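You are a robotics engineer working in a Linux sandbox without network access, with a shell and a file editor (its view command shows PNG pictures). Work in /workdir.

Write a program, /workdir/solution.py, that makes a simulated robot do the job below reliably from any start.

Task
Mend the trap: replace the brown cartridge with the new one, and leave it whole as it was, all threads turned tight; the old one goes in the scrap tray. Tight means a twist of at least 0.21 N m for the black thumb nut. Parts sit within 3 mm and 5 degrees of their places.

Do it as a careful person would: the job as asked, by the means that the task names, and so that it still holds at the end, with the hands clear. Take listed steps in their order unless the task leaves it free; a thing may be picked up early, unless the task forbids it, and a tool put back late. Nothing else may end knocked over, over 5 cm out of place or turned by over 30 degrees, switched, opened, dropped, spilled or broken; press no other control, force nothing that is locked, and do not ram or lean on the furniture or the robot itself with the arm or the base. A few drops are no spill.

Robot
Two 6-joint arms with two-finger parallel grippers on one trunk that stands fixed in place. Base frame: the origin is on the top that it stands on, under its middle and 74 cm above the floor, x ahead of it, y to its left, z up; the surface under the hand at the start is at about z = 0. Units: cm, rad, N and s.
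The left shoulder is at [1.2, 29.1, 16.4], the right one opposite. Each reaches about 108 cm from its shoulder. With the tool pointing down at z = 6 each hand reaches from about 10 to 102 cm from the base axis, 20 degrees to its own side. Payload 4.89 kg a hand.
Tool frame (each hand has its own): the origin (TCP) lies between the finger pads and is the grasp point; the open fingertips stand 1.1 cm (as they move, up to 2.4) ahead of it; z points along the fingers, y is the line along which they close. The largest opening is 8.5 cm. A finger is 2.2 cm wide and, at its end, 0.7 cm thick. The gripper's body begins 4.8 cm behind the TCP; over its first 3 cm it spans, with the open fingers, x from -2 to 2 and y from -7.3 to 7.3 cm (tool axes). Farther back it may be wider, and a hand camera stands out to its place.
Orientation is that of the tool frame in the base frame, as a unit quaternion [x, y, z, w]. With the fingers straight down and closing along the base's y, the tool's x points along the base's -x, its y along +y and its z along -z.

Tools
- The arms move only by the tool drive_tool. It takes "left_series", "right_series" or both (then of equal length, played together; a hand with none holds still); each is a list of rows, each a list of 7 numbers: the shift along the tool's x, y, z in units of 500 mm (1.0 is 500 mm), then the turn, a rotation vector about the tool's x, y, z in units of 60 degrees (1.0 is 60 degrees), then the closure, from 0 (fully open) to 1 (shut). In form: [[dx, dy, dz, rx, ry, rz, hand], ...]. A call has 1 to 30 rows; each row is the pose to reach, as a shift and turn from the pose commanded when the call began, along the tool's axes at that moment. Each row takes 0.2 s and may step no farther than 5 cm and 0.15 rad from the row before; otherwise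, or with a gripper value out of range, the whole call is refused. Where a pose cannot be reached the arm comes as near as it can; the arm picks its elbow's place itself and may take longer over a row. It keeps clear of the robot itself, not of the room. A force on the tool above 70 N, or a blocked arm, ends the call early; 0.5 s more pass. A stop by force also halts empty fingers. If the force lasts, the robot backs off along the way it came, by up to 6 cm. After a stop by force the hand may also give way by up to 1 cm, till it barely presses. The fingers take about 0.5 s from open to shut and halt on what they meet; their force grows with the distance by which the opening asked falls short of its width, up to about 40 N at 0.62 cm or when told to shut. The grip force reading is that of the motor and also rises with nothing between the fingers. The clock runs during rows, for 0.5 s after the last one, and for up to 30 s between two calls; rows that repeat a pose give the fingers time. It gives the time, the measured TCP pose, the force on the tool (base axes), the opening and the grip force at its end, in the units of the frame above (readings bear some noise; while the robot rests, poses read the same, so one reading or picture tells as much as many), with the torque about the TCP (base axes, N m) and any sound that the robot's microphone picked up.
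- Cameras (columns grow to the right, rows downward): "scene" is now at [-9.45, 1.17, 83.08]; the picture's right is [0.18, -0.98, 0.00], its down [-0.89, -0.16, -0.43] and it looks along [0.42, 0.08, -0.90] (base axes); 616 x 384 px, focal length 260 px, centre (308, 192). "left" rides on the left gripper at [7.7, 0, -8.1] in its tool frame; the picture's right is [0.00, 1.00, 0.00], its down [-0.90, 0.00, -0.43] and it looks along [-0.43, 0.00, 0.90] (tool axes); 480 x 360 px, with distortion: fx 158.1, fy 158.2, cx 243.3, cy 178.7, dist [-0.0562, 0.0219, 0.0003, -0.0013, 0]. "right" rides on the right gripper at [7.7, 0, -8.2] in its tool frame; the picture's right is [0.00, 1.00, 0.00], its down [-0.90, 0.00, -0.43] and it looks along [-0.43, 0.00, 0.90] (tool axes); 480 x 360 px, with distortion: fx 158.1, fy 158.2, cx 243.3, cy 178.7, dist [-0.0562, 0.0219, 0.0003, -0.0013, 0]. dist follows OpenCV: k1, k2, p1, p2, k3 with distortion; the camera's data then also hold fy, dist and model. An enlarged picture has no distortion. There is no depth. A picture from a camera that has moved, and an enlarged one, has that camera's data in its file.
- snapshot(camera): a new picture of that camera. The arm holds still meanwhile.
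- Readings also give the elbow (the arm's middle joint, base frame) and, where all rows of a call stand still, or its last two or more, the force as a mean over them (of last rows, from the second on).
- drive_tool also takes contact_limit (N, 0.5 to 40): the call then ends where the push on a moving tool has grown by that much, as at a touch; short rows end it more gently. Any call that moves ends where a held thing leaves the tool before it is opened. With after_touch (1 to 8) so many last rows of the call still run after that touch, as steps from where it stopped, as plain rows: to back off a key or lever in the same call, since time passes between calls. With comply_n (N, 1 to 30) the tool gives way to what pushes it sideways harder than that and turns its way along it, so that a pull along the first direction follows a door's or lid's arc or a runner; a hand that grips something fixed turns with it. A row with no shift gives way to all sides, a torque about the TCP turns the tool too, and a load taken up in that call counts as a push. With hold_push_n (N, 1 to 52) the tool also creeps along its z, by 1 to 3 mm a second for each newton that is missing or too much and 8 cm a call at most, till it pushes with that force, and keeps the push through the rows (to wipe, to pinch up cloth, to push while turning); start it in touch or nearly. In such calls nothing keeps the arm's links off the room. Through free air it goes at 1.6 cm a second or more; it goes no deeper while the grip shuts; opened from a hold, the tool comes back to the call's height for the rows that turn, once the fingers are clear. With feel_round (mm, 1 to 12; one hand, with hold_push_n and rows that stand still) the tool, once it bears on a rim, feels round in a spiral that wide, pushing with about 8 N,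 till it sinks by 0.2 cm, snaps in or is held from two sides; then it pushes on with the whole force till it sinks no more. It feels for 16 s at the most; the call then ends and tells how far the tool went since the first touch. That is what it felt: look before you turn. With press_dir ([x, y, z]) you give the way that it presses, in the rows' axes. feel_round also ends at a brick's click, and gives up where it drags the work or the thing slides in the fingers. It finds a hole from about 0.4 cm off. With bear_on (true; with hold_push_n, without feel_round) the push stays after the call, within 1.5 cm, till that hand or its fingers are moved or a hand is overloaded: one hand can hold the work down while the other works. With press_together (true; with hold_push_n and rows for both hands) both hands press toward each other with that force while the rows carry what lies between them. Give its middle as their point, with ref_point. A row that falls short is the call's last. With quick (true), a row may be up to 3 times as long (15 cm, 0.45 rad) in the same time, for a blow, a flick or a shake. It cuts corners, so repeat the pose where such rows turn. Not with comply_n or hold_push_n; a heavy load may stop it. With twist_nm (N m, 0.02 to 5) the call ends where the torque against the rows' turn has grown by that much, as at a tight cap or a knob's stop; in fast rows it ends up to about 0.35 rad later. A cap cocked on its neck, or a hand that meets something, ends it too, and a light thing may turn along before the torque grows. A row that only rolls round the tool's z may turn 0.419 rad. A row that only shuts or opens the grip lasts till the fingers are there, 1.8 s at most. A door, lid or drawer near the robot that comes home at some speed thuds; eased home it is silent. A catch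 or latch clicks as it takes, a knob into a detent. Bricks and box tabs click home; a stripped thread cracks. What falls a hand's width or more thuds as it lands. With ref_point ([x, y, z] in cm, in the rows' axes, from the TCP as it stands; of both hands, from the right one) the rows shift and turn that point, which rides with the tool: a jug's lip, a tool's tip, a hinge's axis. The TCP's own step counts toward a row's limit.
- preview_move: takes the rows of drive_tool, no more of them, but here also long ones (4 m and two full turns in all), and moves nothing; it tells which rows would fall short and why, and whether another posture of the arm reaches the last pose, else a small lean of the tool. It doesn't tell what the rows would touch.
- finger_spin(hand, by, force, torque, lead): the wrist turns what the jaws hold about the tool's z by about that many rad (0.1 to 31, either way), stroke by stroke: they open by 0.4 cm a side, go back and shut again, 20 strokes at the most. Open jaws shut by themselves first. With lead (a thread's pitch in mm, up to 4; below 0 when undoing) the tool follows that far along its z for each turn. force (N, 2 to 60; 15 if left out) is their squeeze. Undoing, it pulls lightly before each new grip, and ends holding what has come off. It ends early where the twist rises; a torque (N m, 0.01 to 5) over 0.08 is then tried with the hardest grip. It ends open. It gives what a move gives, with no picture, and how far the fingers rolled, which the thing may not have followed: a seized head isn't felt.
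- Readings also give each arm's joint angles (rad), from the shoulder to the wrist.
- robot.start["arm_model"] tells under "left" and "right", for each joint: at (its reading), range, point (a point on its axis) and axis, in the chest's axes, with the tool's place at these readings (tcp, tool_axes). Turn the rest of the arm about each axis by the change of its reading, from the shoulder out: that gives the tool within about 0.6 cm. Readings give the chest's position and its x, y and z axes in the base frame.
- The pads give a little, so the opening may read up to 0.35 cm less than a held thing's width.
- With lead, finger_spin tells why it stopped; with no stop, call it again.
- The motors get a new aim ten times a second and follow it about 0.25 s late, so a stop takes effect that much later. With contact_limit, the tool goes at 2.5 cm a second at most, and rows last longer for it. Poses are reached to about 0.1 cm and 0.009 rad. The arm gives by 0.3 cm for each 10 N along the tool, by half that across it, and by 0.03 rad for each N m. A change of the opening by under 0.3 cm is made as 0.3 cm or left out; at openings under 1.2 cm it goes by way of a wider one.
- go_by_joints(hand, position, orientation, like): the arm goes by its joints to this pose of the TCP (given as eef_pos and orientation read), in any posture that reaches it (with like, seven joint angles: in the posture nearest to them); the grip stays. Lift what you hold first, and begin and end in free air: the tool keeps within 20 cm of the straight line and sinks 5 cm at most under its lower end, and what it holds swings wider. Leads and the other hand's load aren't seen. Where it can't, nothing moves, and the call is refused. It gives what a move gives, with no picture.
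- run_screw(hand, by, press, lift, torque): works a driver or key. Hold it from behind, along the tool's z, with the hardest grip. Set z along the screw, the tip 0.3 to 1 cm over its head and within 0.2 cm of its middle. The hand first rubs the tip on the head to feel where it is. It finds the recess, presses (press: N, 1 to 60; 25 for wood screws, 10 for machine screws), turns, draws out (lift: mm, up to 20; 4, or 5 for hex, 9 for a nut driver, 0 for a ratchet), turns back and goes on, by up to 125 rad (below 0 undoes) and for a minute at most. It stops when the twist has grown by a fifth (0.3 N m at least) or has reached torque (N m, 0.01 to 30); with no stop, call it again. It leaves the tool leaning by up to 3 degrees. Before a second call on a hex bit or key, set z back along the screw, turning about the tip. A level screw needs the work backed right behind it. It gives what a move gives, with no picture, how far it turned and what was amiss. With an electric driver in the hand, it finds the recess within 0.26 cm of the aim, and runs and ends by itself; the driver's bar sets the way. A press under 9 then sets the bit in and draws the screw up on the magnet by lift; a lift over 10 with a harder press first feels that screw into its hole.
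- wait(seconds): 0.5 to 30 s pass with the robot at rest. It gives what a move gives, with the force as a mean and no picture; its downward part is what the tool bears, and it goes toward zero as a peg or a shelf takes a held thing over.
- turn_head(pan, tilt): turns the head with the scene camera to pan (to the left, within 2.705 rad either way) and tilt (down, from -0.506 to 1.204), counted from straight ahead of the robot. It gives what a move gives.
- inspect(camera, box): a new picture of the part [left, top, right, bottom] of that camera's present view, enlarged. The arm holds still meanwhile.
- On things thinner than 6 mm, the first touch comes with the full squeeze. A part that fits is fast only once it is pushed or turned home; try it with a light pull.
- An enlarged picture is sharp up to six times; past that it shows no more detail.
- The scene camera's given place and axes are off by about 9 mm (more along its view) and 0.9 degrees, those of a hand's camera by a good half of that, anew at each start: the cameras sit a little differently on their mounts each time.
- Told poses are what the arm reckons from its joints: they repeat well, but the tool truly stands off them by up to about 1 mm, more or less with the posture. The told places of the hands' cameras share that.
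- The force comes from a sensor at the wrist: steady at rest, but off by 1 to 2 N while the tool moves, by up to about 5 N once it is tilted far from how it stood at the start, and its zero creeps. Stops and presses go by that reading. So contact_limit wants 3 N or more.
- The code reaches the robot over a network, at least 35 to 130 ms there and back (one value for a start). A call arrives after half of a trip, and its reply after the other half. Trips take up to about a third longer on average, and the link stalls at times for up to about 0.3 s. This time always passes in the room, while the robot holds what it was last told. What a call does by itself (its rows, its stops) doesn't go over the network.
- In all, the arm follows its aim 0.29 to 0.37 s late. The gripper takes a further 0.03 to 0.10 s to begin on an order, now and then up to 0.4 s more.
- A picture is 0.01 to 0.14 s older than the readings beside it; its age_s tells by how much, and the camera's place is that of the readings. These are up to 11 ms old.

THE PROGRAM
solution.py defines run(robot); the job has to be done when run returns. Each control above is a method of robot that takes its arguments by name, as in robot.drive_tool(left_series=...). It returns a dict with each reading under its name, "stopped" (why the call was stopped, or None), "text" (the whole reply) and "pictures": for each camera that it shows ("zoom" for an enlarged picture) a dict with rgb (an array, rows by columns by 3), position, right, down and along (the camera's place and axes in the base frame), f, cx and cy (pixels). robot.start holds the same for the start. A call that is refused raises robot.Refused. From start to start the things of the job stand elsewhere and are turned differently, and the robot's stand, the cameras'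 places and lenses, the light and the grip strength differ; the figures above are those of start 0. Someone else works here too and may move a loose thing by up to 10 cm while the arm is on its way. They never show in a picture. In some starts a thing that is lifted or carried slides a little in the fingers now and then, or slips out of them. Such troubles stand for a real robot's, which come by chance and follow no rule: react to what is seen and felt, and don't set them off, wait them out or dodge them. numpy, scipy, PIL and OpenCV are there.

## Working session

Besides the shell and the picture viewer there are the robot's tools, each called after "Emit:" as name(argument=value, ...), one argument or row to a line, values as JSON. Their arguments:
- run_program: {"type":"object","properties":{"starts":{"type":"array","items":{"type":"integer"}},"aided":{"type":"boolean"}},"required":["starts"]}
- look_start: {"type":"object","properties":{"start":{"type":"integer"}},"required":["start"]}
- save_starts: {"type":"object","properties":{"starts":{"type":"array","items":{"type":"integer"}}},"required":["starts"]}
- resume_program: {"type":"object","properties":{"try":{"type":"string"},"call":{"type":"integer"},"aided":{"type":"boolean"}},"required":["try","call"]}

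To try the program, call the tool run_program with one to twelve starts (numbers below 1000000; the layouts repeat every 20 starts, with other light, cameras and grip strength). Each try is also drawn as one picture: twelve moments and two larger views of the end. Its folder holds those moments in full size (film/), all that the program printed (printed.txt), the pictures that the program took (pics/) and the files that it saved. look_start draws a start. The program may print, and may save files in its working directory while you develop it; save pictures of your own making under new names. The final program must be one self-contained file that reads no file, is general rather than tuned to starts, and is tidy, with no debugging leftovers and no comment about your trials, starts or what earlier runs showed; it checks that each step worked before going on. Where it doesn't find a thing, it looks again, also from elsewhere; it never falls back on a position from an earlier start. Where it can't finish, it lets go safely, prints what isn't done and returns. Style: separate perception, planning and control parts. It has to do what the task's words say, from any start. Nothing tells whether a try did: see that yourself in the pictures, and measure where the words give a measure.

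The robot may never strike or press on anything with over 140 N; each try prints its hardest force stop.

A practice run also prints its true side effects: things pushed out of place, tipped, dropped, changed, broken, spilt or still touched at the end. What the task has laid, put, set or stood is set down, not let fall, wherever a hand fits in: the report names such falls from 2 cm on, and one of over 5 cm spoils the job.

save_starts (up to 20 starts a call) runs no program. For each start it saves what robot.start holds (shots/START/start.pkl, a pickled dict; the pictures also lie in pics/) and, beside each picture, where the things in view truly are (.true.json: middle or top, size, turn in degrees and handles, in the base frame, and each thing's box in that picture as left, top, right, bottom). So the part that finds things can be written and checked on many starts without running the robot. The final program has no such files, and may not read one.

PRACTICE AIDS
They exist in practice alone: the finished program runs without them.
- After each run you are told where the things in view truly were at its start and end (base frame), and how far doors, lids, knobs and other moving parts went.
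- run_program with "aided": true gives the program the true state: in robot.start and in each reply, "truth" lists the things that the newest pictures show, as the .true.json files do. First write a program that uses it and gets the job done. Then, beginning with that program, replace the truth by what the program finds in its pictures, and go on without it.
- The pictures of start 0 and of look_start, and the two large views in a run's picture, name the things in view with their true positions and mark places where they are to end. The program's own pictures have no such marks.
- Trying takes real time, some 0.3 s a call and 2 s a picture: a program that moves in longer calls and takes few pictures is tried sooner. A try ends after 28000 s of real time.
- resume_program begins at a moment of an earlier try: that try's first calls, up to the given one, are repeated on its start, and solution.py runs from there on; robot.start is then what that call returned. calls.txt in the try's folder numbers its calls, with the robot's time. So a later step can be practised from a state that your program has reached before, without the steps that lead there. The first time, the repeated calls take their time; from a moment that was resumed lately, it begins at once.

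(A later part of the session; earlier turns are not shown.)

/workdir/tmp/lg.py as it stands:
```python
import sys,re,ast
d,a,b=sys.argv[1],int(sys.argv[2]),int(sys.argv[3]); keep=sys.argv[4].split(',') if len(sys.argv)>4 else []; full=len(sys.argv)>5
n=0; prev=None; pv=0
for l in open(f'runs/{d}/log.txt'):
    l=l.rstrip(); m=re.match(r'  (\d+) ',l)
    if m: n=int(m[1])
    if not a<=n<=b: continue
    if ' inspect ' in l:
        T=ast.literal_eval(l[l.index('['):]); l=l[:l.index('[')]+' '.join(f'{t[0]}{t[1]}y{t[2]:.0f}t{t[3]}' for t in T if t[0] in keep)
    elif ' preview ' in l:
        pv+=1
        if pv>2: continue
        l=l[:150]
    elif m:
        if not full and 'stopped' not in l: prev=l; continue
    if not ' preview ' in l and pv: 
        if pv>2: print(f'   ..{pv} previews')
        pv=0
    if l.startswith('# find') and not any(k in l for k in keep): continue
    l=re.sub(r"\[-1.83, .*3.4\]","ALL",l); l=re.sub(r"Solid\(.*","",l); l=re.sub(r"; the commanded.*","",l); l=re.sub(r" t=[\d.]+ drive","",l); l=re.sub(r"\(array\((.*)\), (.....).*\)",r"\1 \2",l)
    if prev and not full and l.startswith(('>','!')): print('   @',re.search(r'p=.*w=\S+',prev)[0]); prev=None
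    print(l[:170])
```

Emit:
run_program(
  starts=[43,44,45,46,47,48,49,50,51,52,53,54],
  aided=true,
)

```text
start 43: the program ran to its end; ended at 557 s after 316 calls; force stops 0; side effects: none; picture: runs/022_start43/film.png
truly, at the start (base frame, cm): new cartridge middle [31.8, -22.0, 2.8], turned -147.0 degrees; clear trap hood middle [28.5, -5.0, 6.8], turned -90.0 degrees; red clamp bar middle [28.5, -5.0, 10.9], turned -90.0 degrees; black thumb nut middle [28.5, -0.6, 12.4], turned -90.0 degrees; black thumb nut middle [28.5, -9.4, 12.4], turned -90.0 degrees; brown cartridge middle [28.5, -5.0, 6.1], turned -90.0 degrees; scrap tray top [30.5, 19.0, 0.4], turned -90.0 degrees; leaflet middle [51.9, 2.8, 13.3], turned -86.0 degrees; cream stem knob middle [43.5, -30.0, 2.8], turned 90.0 degrees; cream stem knob middle [43.5, -36.0, 2.8], turned 90.0 degrees; cream stem knob middle [36.9, -30.0, 2.8], turned -90.0 degrees; cream stem knob middle [36.9, -36.0, 2.8], turned -90.0 degrees; fittings board middle [33.5, -33.0, 1.5], turned -90.0 degrees; centring ring middle [32.9, -30.0, 1.8], turned -90.0 degrees; centring ring middle [32.9, -36.0, 1.8], turned -90.0 degrees; hose nipple middle [28.3, -30.0, 2.6], turned -90.0 degrees
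truly, at the end (base frame, cm): new cartridge middle [36.8, -10.4, 2.0], turned -93.0 degrees; clear trap hood middle [17.3, -5.1, 3.5], turned -120.0 degrees; red clamp bar middle [18.5, -18.0, 0.6], turned 180.0 degrees; black thumb nut middle [28.4, 7.9, 0.9], turned 71.0 degrees; black thumb nut middle [18.5, 6.0, 0.9], turned 70.0 degrees; brown cartridge middle [30.3, 19.1, 3.2], turned -91.0 degrees; scrap tray top [30.5, 19.0, 0.4], turned -90.0 degrees; leaflet middle [51.9, 2.8, 13.3], turned -86.0 degrees; cream stem knob middle [36.9, -30.0, 2.8], turned -90.0 degrees; cream stem knob middle [43.5, -30.0, 2.8], turned 90.0 degrees; centring ring middle [32.9, -30.0, 1.8], turned -90.0 degrees; hose nipple middle [28.3, -30.0, 2.6], turned -90.0 degrees; knurled union nut middle [23.5, -29.7, 1.9], turned -90.0 degrees; cream stem knob middle [36.9, -36.0, 2.8], turned -90.0 degrees; fittings board middle [33.5, -33.0, 1.5], turned -90.0 degrees; cream stem knob middle [43.5, -36.0, 2.8], turned 90.0 degrees
Stopped: the fingers did not get hold of the new cartridge. Not done: fit the new cartridge; fit the hood; fit the clamp bar; put on the second nut; put on the first nut; turn both nuts tight; check the trap and the scrap tray.
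['175:the part slipped out of the fingers', '211:the fingers did not get hold of the new cartridge', '237:injected new c z22', '255:the fingers did not get hold of the new cartridge', '275:the fingers did not get hold of the new cartridge', '295:the fingers did not get hold of the new cartridge']

start 44: the program ran to its end; ended at 1205 s after 626 calls; force stops 0; side effects: none; picture: runs/022_start44/film.png
truly, at the start (base frame, cm): new cartridge middle [39.4, -5.3, 2.8], turned 163.0 degrees; clear trap hood middle [28.5, -5.0, 6.8], turned -90.0 degrees; red clamp bar middle [28.5, -5.0, 10.9], turned -90.0 degrees; black thumb nut middle [28.5, -0.6, 12.4], turned -90.0 degrees; black thumb nut middle [28.5, -9.4, 12.4], turned -90.0 degrees; brown cartridge middle [28.5, -5.0, 6.1], turned -90.0 degrees; scrap tray top [30.5, 19.0, 0.4], turned -90.0 degrees; cream stem knob middle [43.5, -36.0, 2.8], turned 90.0 degrees; leaflet middle [59.4, -13.8, 13.3], turned -93.0 degrees; cream stem knob middle [43.5, -30.0, 2.8], turned 90.0 degrees; leaflet middle [61.9, -62.0, 13.3], turned -90.0 degrees; cream stem knob middle [36.9, -36.0, 2.8], turned -90.0 degrees; cream stem knob middle [36.9, -30.0, 2.8], turned -90.0 degrees; fittings board middle [33.5, -33.0, 1.5], turned -90.0 degrees; centring ring middle [32.9, -36.0, 1.8], turned -90.0 degrees; centring ring middle [32.9, -30.0, 1.8], turned -90.0 degrees
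truly, at the end (base frame, cm): new cartridge middle [28.5, -5.0, 6.1], turned 163.0 degrees; clear trap hood middle [28.5, -5.0, 6.8], turned -89.0 degrees; red clamp bar middle [28.5, -5.0, 10.9], turned -90.0 degrees; black thumb nut middle [28.5, -0.6, 12.4], turned -83.0 degrees; black thumb nut middle [28.5, -9.4, 12.4], turned -89.0 degrees; brown cartridge middle [30.3, 19.0, 3.2], turned -90.0 degrees; scrap tray top [30.5, 19.0, 0.4], turned -90.0 degrees; scrap tray middle [30.5, 19.0, 2.0], turned -90.0 degrees
['83:injected thumb z18', '162:injected clamp z18', '183:the hand cannot get at the clamp bar']

start 45: the program ran to its end; ended at 1788 s after 1011 calls; force stops 0; side effects: none; picture: runs/022_start45/film.png
truly, at the start (base frame, cm): new cartridge middle [6.6, -11.2, 2.8], turned 131.0 degrees; clear trap hood middle [28.5, -5.0, 6.8], turned -90.0 degrees; red clamp bar middle [28.5, -5.0, 10.9], turned -90.0 degrees; black thumb nut middle [28.5, -0.6, 12.4], turned -90.0 degrees; black thumb nut middle [28.5, -9.4, 12.4], turned -90.0 degrees; brown cartridge middle [28.5, -5.0, 6.1], turned -90.0 degrees; scrap tray top [30.5, 19.0, 0.4], turned -90.0 degrees; leaflet middle [61.1, 6.5, 13.3], turned -92.0 degrees; cream stem knob middle [43.5, -30.0, 2.8], turned 90.0 degrees; cream stem knob middle [43.5, -36.0, 2.8], turned 90.0 degrees; cream stem knob middle [36.9, -30.0, 2.8], turned -90.0 degrees; cream stem knob middle [36.9, -36.0, 2.8], turned -90.0 degrees; fittings board middle [33.5, -33.0, 1.5], turned -90.0 degrees; centring ring middle [32.9, -30.0, 1.8], turned -90.0 degrees; centring ring middle [32.9, -36.0, 1.8], turned -90.0 degrees; scrap tray middle [30.5, 19.0, 2.0], turned -90.0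 degrees
truly, at the end (base frame, cm): new cartridge middle [28.5, -5.1, 6.1], turned -49.0 degrees; clear trap hood middle [28.5, -4.9, 6.8], turned -90.0 degrees; red clamp bar middle [28.4, -5.0, 10.9], turned -90.0 degrees; black thumb nut middle [28.5, -0.6, 12.4], turned -82.0 degrees; black thumb nut middle [28.5, -9.4, 12.4], turned -109.0 degrees; brown cartridge middle [30.4, 19.1, 3.2], turned -91.0 degrees; scrap tray top [30.5, 19.0, 0.4], turned -90.0 degrees; scrap tray middle [30.5, 19.0, 2.0], turned -90.0 degrees; leaflet middle [61.1, 6.5, 13.3], turned -92.0 degrees
['82:injected thumb z18', '221:injected new c z22', '826:the nuts do not get tight']

start 46: the program ran to its end; ended at 1300 s after 711 calls; force stops 0; side effects: none; picture: runs/022_start46/film.png
truly, at the start (base frame, cm): new cartridge middle [40.3, -16.9, 2.8], turned 77.0 degrees; clear trap hood middle [28.5, -5.0, 6.8], turned -90.0 degrees; red clamp bar middle [28.5, -5.0, 10.9], turned -90.0 degrees; black thumb nut middle [28.5, -0.6, 12.4], turned -90.0 degrees; black thumb nut middle [28.5, -9.4, 12.4], turned -90.0 degrees; brown cartridge middle [28.5, -5.0, 6.1], turned -90.0 degrees; scrap tray top [30.5, 19.0, 0.4], turned -90.0 degrees; leaflet middle [59.6, -0.6, 13.3], turned -92.0 degrees; cream stem knob middle [43.5, -30.0, 2.8], turned 90.0 degrees; cream stem knob middle [43.5, -36.0, 2.8], turned 90.0 degrees; cream stem knob middle [36.9, -30.0, 2.8], turned -90.0 degrees; cream stem knob middle [36.9, -36.0, 2.8], turned -90.0 degrees; fittings board middle [33.5, -33.0, 1.5], turned -90.0 degrees; centring ring middle [32.9, -30.0, 1.8], turned -90.0 degrees; scrap tray middle [30.5, 19.0, 2.0], turned -90.0 degrees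; centring ring middle [32.9, -36.0, 1.8], turned -90.0 degrees
truly, at the end (base frame, cm): new cartridge middle [28.5, -5.0, 6.1], turned 77.0 degrees; clear trap hood middle [28.5, -5.0, 6.8], turned -165.0 degrees; red clamp bar middle [28.4, -5.0, 10.9], turned -90.0 degrees; black thumb nut middle [28.5, -0.6, 12.4], turned -179.0 degrees; black thumb nut middle [28.5, -9.4, 12.4], turned -158.0 degrees; brown cartridge middle [30.2, 19.2, 3.2], turned -100.0 degrees; scrap tray top [30.5, 19.0, 0.4], turned -90.0 degrees; scrap tray middle [30.5, 19.0, 2.0], turned -90.0 degrees; leaflet middle [59.6, -0.6, 13.3], turned -92.0 degrees
['84:injected thumb z8', '161:the part slipped out of the fingers', '185:injected hood z14']

start 47: the program ran to its end; ended at 950 s after 593 calls; force stops 0; side effects: tr nut0 on the floor; picture: runs/022_start47/film.png
truly, at the start (base frame, cm): new cartridge middle [23.5, 12.3, 2.8], turned -87.0 degrees; clear trap hood middle [23.5, 0.0, 6.8], turned -90.0 degrees; red clamp bar middle [23.5, 0.0, 10.9], turned -90.0 degrees; black thumb nut middle [23.5, 4.4, 12.4], turned -90.0 degrees; black thumb nut middle [23.5, -4.4, 12.4], turned -90.0 degrees; brown cartridge middle [23.5, 0.0, 6.1], turned -90.0 degrees; scrap tray top [25.5, 24.0, 0.4], turned -90.0 degrees; leaflet middle [51.6, 8.7, 13.3], turned -75.0 degrees; cream stem knob middle [38.5, -25.0, 2.8], turned 90.0 degrees; cream stem knob middle [31.9, -25.0, 2.8], turned -90.0 degrees; cream stem knob middle [38.5, -31.0, 2.8], turned 90.0 degrees; cream stem knob middle [31.9, -31.0, 2.8], turned -90.0 degrees; scrap tray middle [25.5, 24.0, 2.0], turned -90.0 degrees; centring ring middle [27.9, -25.0, 1.8], turned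 -90.0 degrees; fittings board middle [28.5, -28.0, 1.5], turned -90.0 degrees; hose nipple middle [23.3, -25.0, 2.6], turned -90.0 degrees
truly, at the end (base frame, cm): new cartridge middle [23.5, 0.0, 6.1], turned 94.0 degrees; clear trap hood middle [23.5, 0.0, 6.8], turned -105.0 degrees; red clamp bar middle [23.5, -0.1, 10.9], turned -90.0 degrees; black thumb nut middle [32.5, -11.0, 0.9], turned 148.0 degrees; brown cartridge middle [25.3, 24.0, 3.2], turned -90.0 degrees; scrap tray top [25.5, 24.0, 0.4], turned -90.0 degrees; scrap tray middle [25.5, 24.0, 2.0], turned -90.0 degrees
Stopped: the thumb nut is not to be found. Not done: put on the second nut; put on the first nut; turn both nuts tight; check the trap and the scrap tray.
['241:injected hood z23', '318:injected thumb z18', '373:the thumb nut is not to be found', '429:the thumb nut is not to be found', '484:the thumb nut is not to be found', '538:the thumb nut is not to be found']

start 48: the program ran to its end; ended at 1233 s after 643 calls; force stops 0; side effects: none; picture: runs/022_start48/film.png
truly, at the start (base frame, cm): new cartridge middle [14.3, -19.8, 2.8], turned 23.0 degrees; clear trap hood middle [28.5, -5.0, 6.8], turned -90.0 degrees; red clamp bar middle [28.5, -5.0, 10.9], turned -90.0 degrees; black thumb nut middle [28.5, -0.6, 12.4], turned -90.0 degrees; black thumb nut middle [28.5, -9.4, 12.4], turned -90.0 degrees; brown cartridge middle [28.5, -5.0, 6.1], turned -90.0 degrees; scrap tray top [30.5, 19.0, 0.4], turned -90.0 degrees; leaflet middle [52.1, 0.4, 13.3], turned -85.0 degrees; cream stem knob middle [43.5, -30.0, 2.8], turned 90.0 degrees; cream stem knob middle [43.5, -36.0, 2.8], turned 90.0 degrees; cream stem knob middle [36.9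, -30.0, 2.8], turned -90.0 degrees; cream stem knob middle [36.9, -36.0, 2.8], turned -90.0 degrees; fittings board middle [33.5, -33.0, 1.5], turned -90.0 degrees; centring ring middle [32.9, -30.0, 1.8], turned -90.0 degrees; centring ring middle [32.9, -36.0, 1.8], turned -90.0 degrees; hose nipple middle [28.3, -30.0, 2.6], turned -90.0 degrees
truly, at the end (base frame, cm): new cartridge middle [28.5, -5.0, 6.1], turned -24.0 degrees; clear trap hood middle [28.5, -5.1, 6.8], turned -87.0 degrees; red clamp bar middle [28.5, -5.0, 10.9], turned -90.0 degrees; black thumb nut middle [28.5, -0.6, 12.4], turned -90.0 degrees; black thumb nut middle [28.5, -9.4, 12.4], turned -82.0 degrees; brown cartridge middle [30.4, 20.2, 3.2], turned -90.0 degrees; scrap tray top [30.5, 19.0, 0.4], turned -90.0 degrees; scrap tray middle [30.5, 19.0, 2.0], turned -90.0 degrees; leaflet middle [52.1, 0.4, 13.3], turned -85.0 degrees
['140:injected thumb z8', '224:injected new c z13', '248:the part slipped out of the fingers']

start 49: the program ran to its end; ended at 871 s after 515 calls; force stops 0; side effects: none; picture: runs/022_start49/film.png
truly, at the start (base frame, cm): new cartridge middle [11.8, -12.2, 2.8], turned -94.0 degrees; clear trap hood middle [23.5, 0.0, 6.8], turned -90.0 degrees; red clamp bar middle [23.5, 0.0, 10.9], turned -90.0 degrees; black thumb nut middle [23.5, 4.4, 12.4], turned -90.0 degrees; black thumb nut middle [23.5, -4.4, 12.4], turned -90.0 degrees; brown cartridge middle [23.5, 0.0, 6.1], turned -90.0 degrees; scrap tray top [25.5, 24.0, 0.4], turned -90.0 degrees; cream stem knob middle [38.5, -25.0, 2.8], turned 90.0 degrees; leaflet middle [45.8, 1.9, 13.3], turned -91.0 degrees; cream stem knob middle [38.5,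 -31.0, 2.8], turned 90.0 degrees; cream stem knob middle [31.9, -25.0, 2.8], turned -90.0 degrees; cream stem knob middle [31.9, -31.0, 2.8], turned -90.0 degrees; fittings board middle [28.5, -28.0, 1.5], turned -90.0 degrees; centring ring middle [27.9, -25.0, 1.8], turned -90.0 degrees; centring ring middle [27.9, -31.0, 1.8], turned -90.0 degrees
truly, at the end (base frame, cm): new cartridge middle [23.5, 0.1, 6.1], turned -95.0 degrees; clear trap hood middle [23.5, 0.0, 6.8], turned -90.0 degrees; red clamp bar middle [23.5, 0.0, 10.9], turned -90.0 degrees; black thumb nut middle [29.9, 16.3, 1.5], turned 138.0 degrees; black thumb nut middle [23.5, 13.0, 0.9], turned 60.0 degrees; brown cartridge middle [25.6, 24.2, 3.2], turned -90.0 degrees; scrap tray top [25.5, 24.1, 0.4], turned -89.0 degrees; leaflet middle [45.8, 1.9, 13.3], turned -91.0 degrees; scrap tray middle [25.5, 24.1, 2.0], turned -89.0 degrees
Stopped: the fingers did not get hold of the thumb nut. Not done: put on the second nut; put on the first nut; turn both nuts tight; check the trap and the scrap tray.
['170:injected clamp z18', '417:injected thumb z15', '437:the fingers did not get hold of the thumb nut', '455:the fingers did not get hold of the thumb nut', '473:the fingers did not get hold of the thumb nut', '491:the fingers did not get hold of the thumb nut']

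start 50: the program ran to its end; ended at 1472 s after 773 calls; force stops 0; side effects: scrap tray was pushed out of place; tr old was dropped, not set down; picture: runs/022_start50/film.png
truly, at the start (base frame, cm): new cartridge middle [26.2, -15.5, 2.8], turned 112.0 degrees; clear trap hood middle [23.5, 0.0, 6.8], turned -90.0 degrees; red clamp bar middle [23.5, 0.0, 10.9], turned -90.0 degrees; black thumb nut middle [23.5, 4.4, 12.4], turned -90.0 degrees; black thumb nut middle [23.5, -4.4, 12.4], turned -90.0 degrees; brown cartridge middle [23.5, 0.0, 6.1], turned -90.0 degrees; scrap tray top [25.5, 24.0, 0.4], turned -90.0 degrees; leaflet middle [51.8, 2.8, 13.3], turned -96.0 degrees; cream stem knob middle [38.5, -25.0, 2.8], turned 90.0 degrees; cream stem knob middle [38.5, -31.0, 2.8], turned 90.0 degrees; cream stem knob middle [31.9, -25.0, 2.8], turned -90.0 degrees; cream stem knob middle [31.9, -31.0, 2.8], turned -90.0 degrees; fittings board middle [28.5, -28.0, 1.5], turned -90.0 degrees; centring ring middle [27.9, -25.0, 1.8], turned -90.0 degrees; centring ring middle [27.9, -31.0, 1.8], turned -90.0 degrees; leaflet middle [56.9, -57.0, 13.3], turned -90.0 degrees
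truly, at the end (base frame, cm): new cartridge middle [23.5, 0.0, 6.1], turned -57.0 degrees; clear trap hood middle [23.5, 0.0, 6.8], turned -89.0 degrees; red clamp bar middle [23.4, 0.0, 10.9], turned -90.0 degrees; black thumb nut middle [23.5, 4.4, 12.4], turned 172.0 degrees; black thumb nut middle [23.5, -4.4, 12.4], turned -138.0 degrees; brown cartridge middle [33.9, 25.4, 2.8], turned 58.0 degrees; scrap tray top [32.6, 33.8, 0.4], turned -89.0 degrees; scrap tray middle [32.6, 33.8, 2.0], turned -89.0 degrees; leaflet middle [51.8, 2.8, 13.3], turned -96.0 degrees
['197:injected brown z22', '276:injected hood z23', '361:the thumb nut met nothing']

start 51: the program ran to its end; ended at 1296 s after 730 calls; force stops 0; side effects: none; picture: runs/022_start51/film.png
truly, at the start (base frame, cm): new cartridge middle [15.5, 0.2, 2.8], turned -22.0 degrees; clear trap hood middle [23.5, 5.0, 6.8], turned -90.0 degrees; red clamp bar middle [23.5, 5.0, 10.9], turned -90.0 degrees; black thumb nut middle [23.5, 9.4, 12.4], turned -90.0 degrees; black thumb nut middle [23.5, 0.6, 12.4], turned -90.0 degrees; brown cartridge middle [23.5, 5.0, 6.1], turned -90.0 degrees; scrap tray top [25.5, 29.0, 0.4], turned -90.0 degrees; leaflet middle [51.0, 8.0, 13.3], turned -79.0 degrees; cream stem knob middle [38.5, -20.0, 2.8], turned 90.0 degrees; cream stem knob middle [38.5, -26.0, 2.8], turned 90.0 degrees; cream stem knob middle [31.9, -20.0, 2.8], turned -90.0 degrees; scrap tray middle [25.5, 29.0, 2.0], turned -90.0 degrees; cream stem knob middle [31.9, -26.0, 2.8], turned -90.0 degrees; fittings board middle [28.5, -23.0, 1.5], turned -90.0 degrees
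truly, at the end (base frame, cm): new cartridge middle [23.5, 5.0, 6.1], turned 30.0 degrees; clear trap hood middle [23.5, 5.1, 6.8], turned -90.0 degrees; red clamp bar middle [23.4, 5.0, 10.9], turned -91.0 degrees; black thumb nut middle [23.5, 9.4, 12.4], turned -123.0 degrees; black thumb nut middle [23.5, 0.6, 12.4], turned -85.0 degrees; brown cartridge middle [25.6, 27.9, 3.2], turned -56.0 degrees; scrap tray top [25.5, 29.0, 0.4], turned -90.0 degrees; scrap tray middle [25.5, 29.0, 2.0], turned -90.0 degrees; leaflet middle [51.0, 8.0, 13.3], turned -79.0 degrees
['202:injected brown z22', '247:injected new c z9']

start 52: the program ran to its end; ended at 1177 s after 629 calls; force stops 0; side effects: none; picture: runs/022_start52/film.png
truly, at the start (base frame, cm): new cartridge middle [33.8, 4.1, 2.8], turned -74.0 degrees; clear trap hood middle [23.5, 0.0, 6.8], turned -90.0 degrees; red clamp bar middle [23.5, 0.0, 10.9], turned -90.0 degrees; black thumb nut middle [23.5, 4.4, 12.4], turned -90.0 degrees; black thumb nut middle [23.5, -4.4, 12.4], turned -90.0 degrees; brown cartridge middle [23.5, 0.0, 6.1], turned -90.0 degrees; scrap tray top [25.5, 24.0, 0.4], turned -90.0 degrees; leaflet middle [48.8, 3.1, 13.3], turned -94.0 degrees; cream stem knob middle [38.5, -25.0, 2.8], turned 90.0 degrees; cream stem knob middle [31.9, -25.0, 2.8], turned -90.0 degrees; cream stem knob middle [38.5, -31.0, 2.8], turned 90.0 degrees; cream stem knob middle [31.9, -31.0, 2.8], turned -90.0 degrees; centring ring middle [27.9, -25.0, 1.8], turned -90.0 degrees; fittings board middle [28.5, -28.0, 1.5], turned -90.0 degrees
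truly, at the end (base frame, cm): new cartridge middle [23.5, 0.0, 6.1], turned -74.0 degrees; clear trap hood middle [23.5, 0.1, 6.8], turned -90.0 degrees; red clamp bar middle [23.5, 0.0, 10.9], turned -90.0 degrees; black thumb nut middle [23.5, 4.4, 12.4], turned -129.0 degrees; black thumb nut middle [23.5, -4.4, 12.4], turned -79.0 degrees; brown cartridge middle [25.6, 24.0, 3.2], turned -90.0 degrees; scrap tray top [25.5, 24.0, 0.4], turned -90.0 degrees; scrap tray middle [25.5, 24.0, 2.0], turned -90.0 degrees; leaflet middle [48.8, 3.1, 13.3], turned -94.0 degrees
['268:injected clamp z10', '319:injected thumb z15']

start 53: the program ran to its end; ended at 1169 s after 609 calls; force stops 0; side effects: none; picture: runs/022_start53/film.png
truly, at the start (base frame, cm): new cartridge middle [16.7, -17.6, 2.8], turned -60.0 degrees; clear trap hood middle [28.5, -5.0, 6.8], turned -90.0 degrees; red clamp bar middle [28.5, -5.0, 10.9], turned -90.0 degrees; black thumb nut middle [28.5, -0.6, 12.4], turned -90.0 degrees; black thumb nut middle [28.5, -9.4, 12.4], turned -90.0 degrees; brown cartridge middle [28.5, -5.0, 6.1], turned -90.0 degrees; scrap tray top [30.5, 19.0, 0.4], turned -90.0 degrees; cream stem knob middle [43.5, -36.0, 2.8], turned 90.0 degrees; leaflet middle [58.4, -16.0, 13.3], turned -91.0 degrees; cream stem knob middle [43.5, -30.0, 2.8], turned 90.0 degrees; cream stem knob middle [36.9, -36.0, 2.8], turned -90.0 degrees; cream stem knob middle [36.9, -30.0, 2.8], turned -90.0 degrees; fittings board middle [33.5, -33.0, 1.5], turned -90.0 degrees; centring ring middle [32.9, -36.0, 1.8], turned -90.0 degrees; centring ring middle [32.9, -30.0, 1.8], turned -90.0 degrees; scrap tray middle [30.5, 19.0, 2.0],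 turned -90.0 degrees
truly, at the end (base frame, cm): new cartridge middle [28.5, -5.0, 6.1], turned -59.0 degrees; clear trap hood middle [28.5, -4.9, 6.8], turned -85.0 degrees; red clamp bar middle [28.5, -5.0, 10.9], turned 90.0 degrees; black thumb nut middle [28.5, -0.6, 12.4], turned -85.0 degrees; black thumb nut middle [28.5, -9.4, 12.4], turned -89.0 degrees; brown cartridge middle [30.0, 19.2, 3.2], turned -88.0 degrees; scrap tray top [30.5, 19.0, 0.4], turned -90.0 degrees; scrap tray middle [30.5, 19.0, 2.0], turned -90.0 degrees
['159:injected clamp z10', '200:injected brown z16']

start 54: the program ran to its end; ended at 1236 s after 685 calls; force stops 0; side effects: none; picture: runs/022_start54/film.png
truly, at the start (base frame, cm): new cartridge middle [43.8, -0.2, 2.8], turned 101.0 degrees; clear trap hood middle [28.5, -5.0, 6.8], turned -90.0 degrees; red clamp bar middle [28.5, -5.0, 10.9], turned -90.0 degrees; black thumb nut middle [28.5, -0.6, 12.4], turned -90.0 degrees; black thumb nut middle [28.5, -9.4, 12.4], turned -90.0 degrees; brown cartridge middle [28.5, -5.0, 6.1], turned -90.0 degrees; scrap tray top [30.5, 19.0, 0.4], turned -90.0 degrees; leaflet middle [60.6, 0.5, 13.3], turned -86.0 degrees; cream stem knob middle [43.5, -30.0, 2.8], turned 90.0 degrees; cream stem knob middle [43.5, -36.0, 2.8], turned 90.0 degrees; cream stem knob middle [36.9, -30.0, 2.8], turned -90.0 degrees; cream stem knob middle [36.9, -36.0, 2.8], turned -90.0 degrees; fittings board middle [33.5, -33.0, 1.5], turned -90.0 degrees; centring ring middle [32.9, -30.0, 1.8], turned -90.0 degrees
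truly, at the end (base frame, cm): new cartridge middle [28.5, -5.0, 6.1], turned 116.0 degrees; clear trap hood middle [28.5, -5.0, 6.8], turned -143.0 degrees; red clamp bar middle [28.5, -5.0, 10.9], turned -90.0 degrees; black thumb nut middle [28.5, -0.6, 12.4], turned -100.0 degrees; black thumb nut middle [28.5, -9.4, 12.4], turned -72.0 degrees; brown cartridge middle [30.5, 19.2, 2.4], turned -90.0 degrees; scrap tray top [30.5, 19.0, 0.4], turned -90.0 degrees; scrap tray middle [30.5, 19.0, 2.0], turned -90.0 degrees; leaflet middle [60.6, 0.5, 13.3], turned -86.0 degrees
['176:the part slipped out of the fingers', '195:injected brown z22', '254:the fingers did not get hold of the brown cartridge', '256:the arm did not get where it should (stopped in row 5 (right hand): the held thing left the tool; the commanded pose is now the measured one)', '367:injected clamp z16']
```

```bash
cd /workdir; python3 tmp/lg.py 022_start50 190 275 old,tray,brown | cut -c1-150; python3 tmp/lg.py 022_start50 350 366 nut full| cut -c1-150
```

```text
= choose brown cartridge  -> [25.4, 24.0, 5.4] 1.57 w5.7 r0
DROP brown cartridge [24.   6.2 21.6]
   @ p=[23.92, 6.25, 21.52] j7=-0.62 w=0.0
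! SETBACK injected brown z22
> recover
   @ p=[23.92, 6.25, 21.52] j7=-0.62 w=0.0
> scrap
> search brown cartridge
  203 inspect right old[26.3, 15.8, 2.8]y69t180 tray[25.5, 24.4, 2.0]y-90t0
# find brown cartridge 75 0.0  0.1s
# find brown cartridge 12359 0.79 [26.42, 15.86, 2.75] z[0.0, 0.0, 1.0] err 0.13 tilt 180 1.3s
   @ p=[23.92, 6.22, 26.07] j7=-1.48 w=0.0
> fetch brown cartridge
= choose brown cartridge  -> [26.4, 15.9, 5.0] 2.88 w5.7 r0
  208 inspect right old[26.3, 15.8, 2.8]y69t180 tray[25.5, 24.4, 2.0]y-90t0
   @ p=[26.44, 15.83, 21.11] j7=-1.87 w=5.76
> refresh
# find brown cartridge 75 0.74 [26.35, 15.88, 2.75] z[0.0, 0.0, 1.0] err 0.09 tilt 180 0.1s
# find brown cartridge 75 0.74 [26.35, 15.88, 2.75] z[0.0, 0.0, 1.0] err 0.09 tilt 180 0.1s
  211 inspect right old[26.3, 15.8, 2.8]y69t180 tray[25.5, 24.4, 2.0]y-90t0
# find brown cartridge 75 0.83 [26.28, 15.86, 2.75] z[0.0, 0.0, 1.0] err 0.06 tilt 180 0.1s
   @ p=[26.45, 15.88, 11.57] j7=-1.87 w=5.76
> pick brown cartridge  [26.28, 15.86, 5.0]
= choose brown cartridge  -> [25.4, 24.0, 5.4] 1.57 w5.7 r0
  221 inspect right old[25.1, 23.6, 19.2]y-11t179 tray[33.6, 25.3, 18.3]y-179t1
   @ p=[25.36, 23.92, 21.6] j7=-0.48 w=4.2
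> release [25.4, 24.0, 5.4] 1.57
  223 11 {'contact_limit': 4.0} p=[25.45, 24.02, 5.23] j7=-0.48 w=4.2 F=[-0.4, 0.7, 2.1] Tz=-0.01 ["stopped in row 9 (right hand): the force on the to
   @ p=[25.45, 24.0, 10.32] j7=-0.48 w=5.72
> fit new cartridge
> insert new cartridge 1.57 3.3
> take_upright new cartridge
> fetch new cartridge
= choose new cartridge  -> [26.3, -15.5, 5.0] -1.83 w5.7 r0
  231 inspect right old[25.3, 23.7, 2.8]y-11t180
   @ p=[26.28, -15.62, 20.91] j7=2.33 w=5.72
> refresh
  234 inspect right old[25.3, 23.7, 2.8]y-11t180
   @ p=[26.25, -15.58, 11.45] j7=2.33 w=5.72
> pick new cartridge  [26.25, -15.52, 5.0]
  244 15 {'contact_limit': 5} p=[23.54, 0.04, 8.88] j7=-0.70 w=3.92 F=[0.1, 0.9, 1.9] Tz=0.0 ["stopped in row 13 (right hand): the force on the tool c
= pull [-0.35, 0.01, 0.0] -> 6.8
= pull [0.35, -0.01, -0.0] -> 8.88
  259 11 {'contact_limit': 5} p=[23.55, 0.07, 11.17] j7=-0.67 w=0.0 F=[-0.5, 0.0, 2.6] Tz=-0.01 ["stopped in row 10 (right hand): the force on the too
= height_at [23.52, 0.01, 0.0] 8.8 -> 8.77
   @ p=[23.53, 0.06, 12.69] j7=-0.68 w=0.0
> fit hood
> insert hood 1.57 3.3
> take_upright hood
> fetch hood
= choose hood  -> [34.6, 0.9, 6.0] -0.79 w7.5 r0
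  266 inspect right old[25.3, 23.7, 2.8]y-11t180 tray[33.7, 25.4, 2.0]y-179t0
   @ p=[34.6, 0.96, 20.96] j7=1.50 w=7.52
> refresh
  269 inspect right old[25.3, 23.7, 2.8]y-11t180 tray[33.7, 25.4, 2.0]y-179t0
   @ p=[34.6, 0.95, 12.97] j7=1.50 w=7.52
> pick hood  [34.57, 0.97, 6.0]
DROP hood [34.6  1.  23.1]
  350 27 {'contact_limit': 4.0} p=[34.48, -11.0, 7.74] j7=0.50 w=4.64 F=[0.4, -0.4, 1.4] Tz=-0.03
  351 2 {'contact_limit': 4.0} p=[34.48, -11.0, 7.75] j7=0.50 w=4.64 F=[0.2, -0.32, 1.24] Tz=-0.02
  352 inspect right nut[34.4, -11.0, 0.9]y142t0 nut[12.5, 10.0, 0.9]y-121t0
# find thumb nut 75 0.83 [34.38, -11.03, 0.9] z[0.0, 0.0, 1.0] err 0.04 tilt 0 0.2s
> pick thumb nut  [34.38, -11.03, 2.55]
  353 2  p=[34.39, -11.01, 7.73] j7=0.50 w=4.64 F=[0.5, -0.3, 1.1] Tz=-0.04
  354 11 {'contact_limit': 5} p=[34.37, -10.99, 2.54] j7=0.50 w=4.64 F=[0.3, 0.4, 1.0] Tz=-0.02
  355 2 {'contact_limit': 5} p=[34.37, -10.98, 2.55] j7=0.50 w=4.64 F=[0.12, 0.11, 1.1] Tz=-0.03
  356 3  p=[34.37, -10.98, 2.54] j7=0.50 w=2.96 F=[0.12, 0.16, 1.12] Tz=-0.02
  357 8  p=[34.33, -11.07, 17.84] j7=0.50 w=2.96 F=[0.1, 0.2, 0.5] Tz=-0.04
  359 8  p=[34.32, -11.05, 17.86] j7=-2.36 w=2.84 F=[0.4, 0.2, 0.9] Tz=-0.04
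  360 6  p=[23.47, 4.39, 17.9] j7=-1.93 w=2.84 F=[0.5, 0.0, 0.7] Tz=-0.04
  361 16 {'contact_limit': 5} p=[23.51, 4.41, 14.35] j7=-1.93 w=2.84 F=[0.2, -0.2, 1.3] Tz=-0.03
! SETBACK the thumb nut met nothing
> recover
  362 3  p=[23.51, 4.41, 14.36] j7=-1.93 w=2.84 F=[0.13, -0.28, 1.35] Tz=-0.03
  363 4  p=[23.46, 4.37, 21.04] j7=-1.92 w=2.84 F=[0.3, 0.2, 1.1] Tz=-0.04
= parking_spot thumb nut -> (array([ 32.52174286, -10.98723841,   2.55      ]), 0.0)
> set_down [32.52, -10.99, 2.55] 0.0
> release [32.52, -10.99, 2.55] 0.0
  365 7  p=[32.55, -10.99, 21.03] j7=-1.53 w=2.84 F=[0.1, 0.2, 0.9] Tz=-0.03
  366 7  p=[32.54, -10.99, 21.04] j7=0.52 w=2.84 F=[0.4, 0.5, 1.0] Tz=-0.04
```

```bash
cd /workdir && grep -E "twist_nm|SETBACK|= height_at|> (level|snug|run_down)" runs/022_start45/log.txt | sed -E "s/ t=[0-9.]+ drive//; s/\{'twist_nm': (.*)\} p=\[[^,]*,/\1/; s/ F=.*Tz/ Tz/; s/\(right hand.*//" | cut -c1-80 | tail -125 | head -100
```

```text
! SETBACK injected thumb z18
! SETBACK injected new c z22
= height_at [28.54, -5.06, 0.0] 8.8 -> 8.78
= height_at [28.54, -5.06, 0.0] 10.3 -> 10.29
= height_at [28.54, -5.06, 0.0] 11.5 -> 11.5
  336 13 0.2 -0.6, 14.72] j7=2.80 w=3.0 Tz=0.01 
  342 15 0.2 -0.62, 14.61] j7=2.80 w=2.92 Tz=0.0 
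  363 13 0.2 -9.43, 14.73] j7=2.80 w=2.92 Tz=0.01 
  369 15 0.2 -9.36, 14.69] j7=2.79 w=3.0 Tz=0.01 
> level
> run_down thumb nut
  376 15 0.16 -9.41, 14.39] j7=2.81 w=2.96 Tz=0.0 
  380 15 0.16 -9.37, 14.32] j7=2.81 w=2.89 Tz=-0.02 
  384 15 0.16 -9.39, 14.2] j7=2.80 w=2.96 Tz=0.0 
> run_down thumb nut
  392 15 0.16 -0.61, 14.61] j7=2.79 w=2.92 Tz=0.0 
  396 15 0.16 -0.57, 14.44] j7=2.81 w=3.0 Tz=0.0 
  400 15 0.16 -0.59, 14.3] j7=2.81 w=2.96 Tz=-0.04 
> snug thumb nut
  404 30 0.12 -0.59, 14.26] j7=2.05 w=2.96 Tz=-0.03 
  408 30 0.12 -0.57, 14.2] j7=1.32 w=2.96 Tz=-0.02 
  412 30 0.12 -0.64, 14.18] j7=0.57 w=2.96 Tz=-0.02 
  416 30 0.12 -0.66, 14.14] j7=-0.17 w=2.96 Tz=-0.03 
  417 30 0.12 -0.55, 14.1] j7=1.89 w=2.96 Tz=-0.11 ['stopped in row 26 
> snug thumb nut
  427 30 0.12 -9.37, 14.22] j7=2.05 w=2.96 Tz=-0.01 
  431 30 0.12 -9.38, 14.18] j7=1.31 w=2.96 Tz=0.01 
  435 30 0.12 -9.41, 14.12] j7=0.57 w=2.96 Tz=-0.01 
  439 30 0.12 -9.4, 14.07] j7=-0.17 w=2.96 Tz=-0.01 
  440 30 0.12 -9.44, 13.98] j7=1.81 w=2.96 Tz=-0.37 ['stopped in row 26 
> snug thumb nut
  450 30 0.12 -0.65, 14.2] j7=-0.52 w=2.96 Tz=-0.17 ['stopped in row 2 
  460 15 0.12 -9.42, 14.15] j7=-0.57 w=2.92 Tz=-0.65 ['stopped in row 2 
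= height_at [28.54, -9.46, 0.0] 13.3 -> 13.26
= height_at [28.53, -0.66, 0.0] 13.3 -> 13.32
  483 10 0.378 -9.49, 14.16] j7=-0.55 w=2.89 Tz=-0.38 ['stopped in row 3 
  492 10 0.378 -0.6, 14.13] j7=-1.23 w=2.96 Tz=0.07 
  500 6 0.378 -9.45, 14.11] j7=-0.55 w=2.89 Tz=-0.32 ['stopped in row 3 
  509 6 0.378 -0.62, 14.19] j7=-1.06 w=2.96 Tz=0.01 
  517 6 0.378 -9.43, 14.11] j7=-0.54 w=2.89 Tz=-0.32 ['stopped in row 3 
  526 6 0.378 -0.63, 14.2] j7=-0.89 w=2.96 Tz=0.09 
  534 6 0.378 -9.43, 14.15] j7=-0.52 w=2.92 Tz=-0.44 ['stopped in row 3 
  543 6 0.378 -0.65, 14.19] j7=-0.72 w=2.96 Tz=0.03 
  551 6 0.378 -9.46, 14.09] j7=-0.52 w=2.92 Tz=-0.34 ['stopped in row 2 
  560 6 0.378 -0.64, 14.18] j7=-0.55 w=2.92 Tz=0.1 
  568 6 0.378 -9.42, 14.13] j7=-0.52 w=2.92 Tz=-0.42 ['stopped in row 3 
  577 6 0.378 -0.67, 14.11] j7=-0.38 w=2.92 Tz=-0.02 
  584 6 0.378 -9.46, 14.11] j7=-0.53 w=2.92 Tz=-0.35 ['stopped in row 3 
  592 6 0.378 -0.67, 14.13] j7=-0.20 w=2.92 Tz=-0.01 
  600 6 0.378 -9.46, 14.15] j7=-0.52 w=2.92 Tz=-0.29 ['stopped in row 3 
  609 6 0.378 -0.62, 14.16] j7=-0.04 w=2.92 Tz=0.06 
  617 6 0.378 -9.39, 14.14] j7=-0.37 w=3.0 Tz=0.21 
  625 6 0.378 -0.61, 14.17] j7=0.14 w=2.92 Tz=0.12 
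  633 6 0.378 -9.42, 14.16] j7=-0.19 w=2.96 Tz=0.25 
  641 6 0.378 -0.64, 14.11] j7=0.31 w=2.92 Tz=0.04 
  649 6 0.378 -9.43, 14.16] j7=-0.02 w=2.89 Tz=0.07 
  657 6 0.378 -0.62, 14.14] j7=0.47 w=2.92 Tz=0.07 
  665 6 0.378 -9.39, 14.03] j7=0.03 w=2.92 Tz=-0.4 ['stopped in row 3 
  675 6 0.378 -0.63, 14.02] j7=0.64 w=2.89 Tz=-0.06 
  683 6 0.378 -9.42, 13.97] j7=0.18 w=2.96 Tz=0.08 
  691 6 0.378 -0.61, 14.07] j7=0.81 w=2.89 Tz=0.19 
  699 6 0.378 -9.39, 13.89] j7=0.36 w=2.96 Tz=-0.12 
  707 6 0.378 -0.63, 14.09] j7=0.98 w=2.96 Tz=0.1 
  715 6 0.378 -9.4, 14.0] j7=0.45 w=2.89 Tz=-0.12 ['stopped in row 4 
  724 6 0.378 -0.62, 14.03] j7=1.15 w=3.0 Tz=0.07 
  732 6 0.378 -9.42, 14.2] j7=0.46 w=2.92 Tz=-0.12 ['stopped in row 3 
  741 6 0.378 -0.66, 13.98] j7=1.32 w=2.96 Tz=-0.07 
  749 6 0.378 -9.42, 14.05] j7=0.48 w=2.92 Tz=-0.29 ['stopped in row 3 
  758 6 0.378 -0.65, 14.1] j7=1.49 w=2.89 Tz=0.08 
  766 6 0.378 -9.43, 14.18] j7=0.49 w=2.92 Tz=-0.26 ['stopped in row 3 
  775 6 0.378 -0.63, 14.0] j7=1.66 w=2.96 Tz=0.11 
  783 6 0.378 -9.41, 14.13] j7=0.51 w=2.92 Tz=-0.3 ['stopped in row 3 
  792 6 0.378 -0.66, 13.97] j7=1.83 w=2.96 Tz=0.12 
  800 6 0.378 -9.43, 14.11] j7=0.51 w=2.92 Tz=-0.14 ['stopped in row 3 
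  809 6 0.378 -0.71, 13.99] j7=2.00 w=3.0 Tz=0.07 
  817 6 0.378 -9.43, 14.11] j7=0.50 w=2.92 Tz=-0.3 ['stopped in row 2 
  826 6 0.378 -0.73, 13.98] j7=2.17 w=2.92 Tz=0.18 
! SETBACK the nuts do not get tight
> level
> run_down thumb nut
> run_down thumb nut
> snug thumb nut
  838 30 0.12 -0.6, 14.02] j7=-0.96 w=2.92 Tz=-0.32 ['stopped in row 2 
> snug thumb nut
  851 30 0.12 -9.41, 14.14] j7=-2.63 w=2.92 Tz=-0.33 ['stopped in row 2 
> snug thumb nut
  864 30 0.12 -0.58, 14.13] j7=2.17 w=2.92 Tz=0.0 
  868 30 0.12 -0.66, 14.1] j7=-0.84 w=2.89 Tz=-0.16 ['stopped in row 4 
  878 15 0.12 -9.49, 14.11] j7=-0.51 w=2.89 Tz=0.01 
= height_at [28.54, -9.46, 0.0] 13.3 -> 13.28
= height_at [28.53, -0.66, 0.0] 13.3 -> 13.31
  899 10 0.378 -9.43, 14.09] j7=-0.20 w=2.89 Tz=0.07 
  907 10 0.378 -0.6, 14.07] j7=1.60 w=2.89 Tz=-0.04 
  915 6 0.378 -9.41, 14.08] j7=-0.04 w=2.89 Tz=0.05 
  923 6 0.378 -0.62, 14.05] j7=1.77 w=2.89 Tz=0.03 
  931 6 0.378 -9.41, 14.08] j7=0.05 w=2.92 Tz=-0.12 ['stopped in row 4 
  940 6 0.378 -0.65, 14.08] j7=1.93 w=2.89 Tz=0.09 
  948 6 0.378 -9.43, 14.16] j7=0.07 w=2.92 Tz=-0.43 ['stopped in row 3 
  957 6 0.378 -0.68, 14.08] j7=-1.04 w=2.89 Tz=0.18 
  965 6 0.378 -9.42, 14.1] j7=0.06 w=2.89 Tz=-0.44 ['stopped in row 3 
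```

```bash
cd /workdir && python3 tmp/lg.py 022_start45 438 464 nut full | sed -E 's/\(right hand.*//' | cut -c1-130; python3 tmp/lg.py 022_start45 478 502 nut full | sed -E 's/\(right hand.*//' | cut -c1-130;  python3 tmp/lg.py 022_start45 965 1011 nut,bar,hood | cut -c1-190 | tail -22
```

```text
  438 3  p=[28.47, -9.42, 14.12] j7=-2.57 w=2.96 F=[0.35, 1.74, 0.34] Tz=0.0
  439 30 {'twist_nm': 0.12} p=[28.51, -9.4, 14.07] j7=-0.17 w=2.96 F=[-0.1, 4.3, 0.0] Tz=-0.01
> turn_nut thumb nut -2.4
  440 30 {'twist_nm': 0.12} p=[28.52, -9.44, 13.98] j7=1.81 w=2.96 F=[0.0, -0.2, 0.0] Tz=-0.37 ['stopped in row 26 
  441 3  p=[28.52, -9.44, 13.98] j7=1.81 w=2.96 F=[0.05, -0.21, 0.27] Tz=-0.16
> turn_nut thumb nut 2.4
  442 25  p=[28.49, -9.48, 13.97] j7=-0.58 w=2.96 F=[-0.5, -1.6, -0.1] Tz=-0.44
> snug thumb nut
> turn_nut thumb nut -2.4
  443 3  p=[28.49, -9.46, 14.1] j7=-0.60 w=4.59 F=[0.08, -0.48, -0.91] Tz=-0.04
  444 3  p=[28.48, -9.47, 17.77] j7=-0.60 w=4.59 F=[0.1, -0.5, -0.2] Tz=-0.03
  445 4  p=[28.48, -0.63, 17.77] j7=-0.44 w=4.59 F=[0.2, -0.5, 0.0] Tz=-0.04
  446 2  p=[28.49, -0.64, 17.77] j7=-0.53 w=4.59 F=[0.2, -0.9, 0.0] Tz=-0.02
  447 8 {'contact_limit': 5} p=[28.49, -0.64, 14.17] j7=-0.53 w=4.59 F=[0.3, -0.5, 0.3] Tz=-0.04
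  448 2 {'contact_limit': 5} p=[28.48, -0.64, 14.17] j7=-0.53 w=4.59 F=[0.29, -0.49, 0.36] Tz=-0.04
  449 3  p=[28.5, -0.65, 14.2] j7=-0.53 w=2.96 F=[0.14, -0.92, 2.46] Tz=-0.03
  450 30 {'twist_nm': 0.12} p=[28.5, -0.65, 14.2] j7=-0.52 w=2.96 F=[0.3, -0.2, 0.7] Tz=-0.17 ['stopped in row 2 
  451 3  p=[28.5, -0.65, 14.2] j7=-0.52 w=2.96 F=[0.4, -0.7, 0.72] Tz=0.0
> turn_nut thumb nut 1.0
  452 11  p=[28.52, -0.65, 14.22] j7=-1.52 w=2.96 F=[0.5, -0.4, 0.7] Tz=-0.07
> turn_nut thumb nut -1.4
  453 3  p=[28.52, -0.64, 14.22] j7=-1.52 w=4.62 F=[0.18, -0.13, 0.37] Tz=-0.04
  454 3  p=[28.48, -0.69, 17.76] j7=-1.52 w=4.62 F=[0.0, -0.2, -0.4] Tz=-0.04
  455 4  p=[28.5, -9.42, 17.72] j7=-1.68 w=4.62 F=[0.2, 0.2, 0.0] Tz=-0.03
  456 4  p=[28.5, -9.41, 17.71] j7=-0.59 w=4.62 F=[0.0, 0.1, 0.4] Tz=-0.05
  457 8 {'contact_limit': 5} p=[28.53, -9.42, 14.12] j7=-0.59 w=4.62 F=[0.5, -0.3, 0.2] Tz=-0.03
  458 2 {'contact_limit': 5} p=[28.52, -9.42, 14.13] j7=-0.59 w=4.62 F=[0.49, -0.33, 0.36] Tz=-0.03
  459 3  p=[28.5, -9.41, 14.15] j7=-0.59 w=2.96 F=[-0.78, 0.09, 1.15] Tz=-0.14
  460 15 {'twist_nm': 0.12} p=[28.5, -9.42, 14.15] j7=-0.57 w=2.92 F=[-1.2, 0.0, 0.2] Tz=-0.65 ['stopped in row 2 
  461 3  p=[28.5, -9.42, 14.15] j7=-0.58 w=2.92 F=[-0.53, -0.54, 1.06] Tz=-0.2
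  462 3  p=[28.5, -9.42, 14.15] j7=-0.59 w=4.59 F=[-0.19, -0.59, 0.44] Tz=-0.02
  463 3  p=[28.51, -9.43, 18.71] j7=-0.59 w=4.59 F=[0.4, -0.3, -0.2] Tz=-0.06
  464 3  p=[28.51, -9.43, 18.69] j7=-0.59 w=0.0 F=[0.36, -0.17, -0.09] Tz=-0.05
  478 4  p=[28.52, -9.49, 17.73] j7=-0.59 w=4.62 F=[0.2, 0.0, -0.2] Tz=-0.04
  479 2  p=[28.52, -9.48, 17.72] j7=-0.58 w=4.62 F=[0.0, -0.1, -0.3] Tz=-0.05
  480 8 {'contact_limit': 5} p=[28.52, -9.5, 14.14] j7=-0.58 w=4.62 F=[-0.2, -0.6, 0.5] Tz=-0.04
  481 2 {'contact_limit': 5} p=[28.51, -9.5, 14.15] j7=-0.58 w=4.62 F=[-0.04, -0.5, 0.51] Tz=-0.04
  482 3  p=[28.49, -9.49, 14.16] j7=-0.58 w=2.92 F=[-0.96, -0.16, 1.25] Tz=-0.09
  483 10 {'twist_nm': 0.378} p=[28.49, -9.49, 14.16] j7=-0.55 w=2.89 F=[0.4, 0.2, -0.1] Tz=-0.38 ['stopped in row 3 
  484 3  p=[28.49, -9.49, 14.16] j7=-0.56 w=2.89 F=[0.07, 0.13, 0.67] Tz=-0.11
> turn_nut thumb nut -0.3
  485 3  p=[28.48, -9.49, 14.16] j7=-0.56 w=4.59 F=[0.24, -0.19, 0.29] Tz=-0.05
  486 3  p=[28.48, -9.49, 17.7] j7=-0.56 w=4.59 F=[0.6, -0.8, -0.7] Tz=-0.06
  487 4  p=[28.46, -0.63, 17.69] j7=-0.40 w=4.59 F=[0.1, -0.8, 0.0] Tz=-0.02
  488 4  p=[28.46, -0.64, 17.69] j7=-1.53 w=4.59 F=[0.4, -1.2, 0.0] Tz=-0.03
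  489 8 {'contact_limit': 5} p=[28.48, -0.62, 14.11] j7=-1.53 w=4.59 F=[0.1, -0.4, 0.5] Tz=-0.04
  490 2 {'contact_limit': 5} p=[28.48, -0.63, 14.11] j7=-1.53 w=4.59 F=[0.16, -0.45, 0.58] Tz=-0.03
  491 3  p=[28.51, -0.6, 14.13] j7=-1.53 w=2.96 F=[1.45, 0.83, 0.75] Tz=-0.05
  492 10 {'twist_nm': 0.378} p=[28.51, -0.6, 14.13] j7=-1.23 w=2.96 F=[1.4, 4.5, 0.5] Tz=0.07
> turn_nut thumb nut -0.17
  493 3  p=[28.51, -0.59, 14.13] j7=-1.23 w=4.62 F=[0.18, -0.28, 0.11] Tz=-0.05
  494 3  p=[28.48, -0.69, 17.65] j7=-1.23 w=4.62 F=[0.2, -0.2, -0.4] Tz=-0.04
  495 4  p=[28.53, -9.46, 17.7] j7=-1.40 w=4.62 F=[0.0, 0.2, 0.0] Tz=-0.04
  496 4  p=[28.53, -9.46, 17.7] j7=-0.56 w=4.62 F=[-0.1, 0.1, 0.3] Tz=-0.04
  497 8 {'contact_limit': 5} p=[28.55, -9.45, 14.09] j7=-0.56 w=4.62 F=[-0.1, -0.2, 0.5] Tz=-0.04
  498 2 {'contact_limit': 5} p=[28.55, -9.45, 14.1] j7=-0.56 w=4.62 F=[-0.08, -0.27, 0.6] Tz=-0.04
  499 3  p=[28.53, -9.45, 14.11] j7=-0.56 w=2.92 F=[-0.54, -0.11, 1.28] Tz=-0.06
  500 6 {'twist_nm': 0.378} p=[28.53, -9.45, 14.11] j7=-0.55 w=2.89 F=[1.5, 0.0, 0.1] Tz=-0.32 ['stopped in row 3 
  501 3  p=[28.53, -9.45, 14.11] j7=-0.56 w=2.89 F=[0.04, -0.15, 0.95] Tz=-0.31
> turn_nut thumb nut -0.17
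  502 3  p=[28.53, -9.45, 14.11] j7=-0.56 w=4.59 F=[0.36, -0.34, 0.09] Tz=-0.03
  965 6 {'twist_nm': 0.378} p=[28.53, -9.42, 14.1] j7=0.06 w=2.89 F=[-0.6, -1.0, 1.3] Tz=-0.44 ['stopped in row 3 (right hand): the torque grew by the amount asked
   @ p=[28.52, -9.42, 14.09] j7=0.05 w=2.89
> turn_nut thumb nut -0.17
   @ p=[28.53, -0.63, 14.09] j7=-0.87 w=2.92
> turn_nut thumb nut -0.17
  982 6 {'twist_nm': 0.378} p=[28.52, -9.39, 14.13] j7=0.20 w=2.92 F=[-0.6, -0.9, 0.5] Tz=-0.26 ['stopped in row 6 (right hand): the torque grew by the amount asked
   @ p=[28.51, -9.4, 14.12] j7=0.19 w=2.92
> turn_nut thumb nut -0.17
  991 6 {'twist_nm': 0.378} p=[28.52, -0.69, 14.1] j7=-0.84 w=2.92 F=[0.2, -0.4, 0.4] Tz=-0.41 ['stopped in row 3 (right hand): the torque grew by the amount asked
   @ p=[28.52, -0.69, 14.1] j7=-0.85 w=2.92
> turn_nut thumb nut -0.25
   @ p=[28.51, -0.68, 14.08] j7=-0.62 w=2.92
> turn_nut thumb nut -0.25
   @ p=[28.54, -9.41, 14.04] j7=0.42 w=3.0
> check
  1005 inspect right hood[28.5, -4.9, 6.8]y-90t0 bar[28.4, -5.0, 10.9]y-90t0 nut[28.5, -0.6, 12.4]y-82t0 nut[28.5, -9.4, 12.4]y-109t0
  1010 inspect right hood[28.5, -4.9, 6.8]y-90t0 bar[28.4, -5.0, 10.9]y-90t0 nut[28.5, -0.6, 12.4]y-82t0 nut[28.5, -9.4, 12.4]y-109t0
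   @ p=[30.4, 19.01, 26.01] j7=-1.30 w=4.55
> let_go
```

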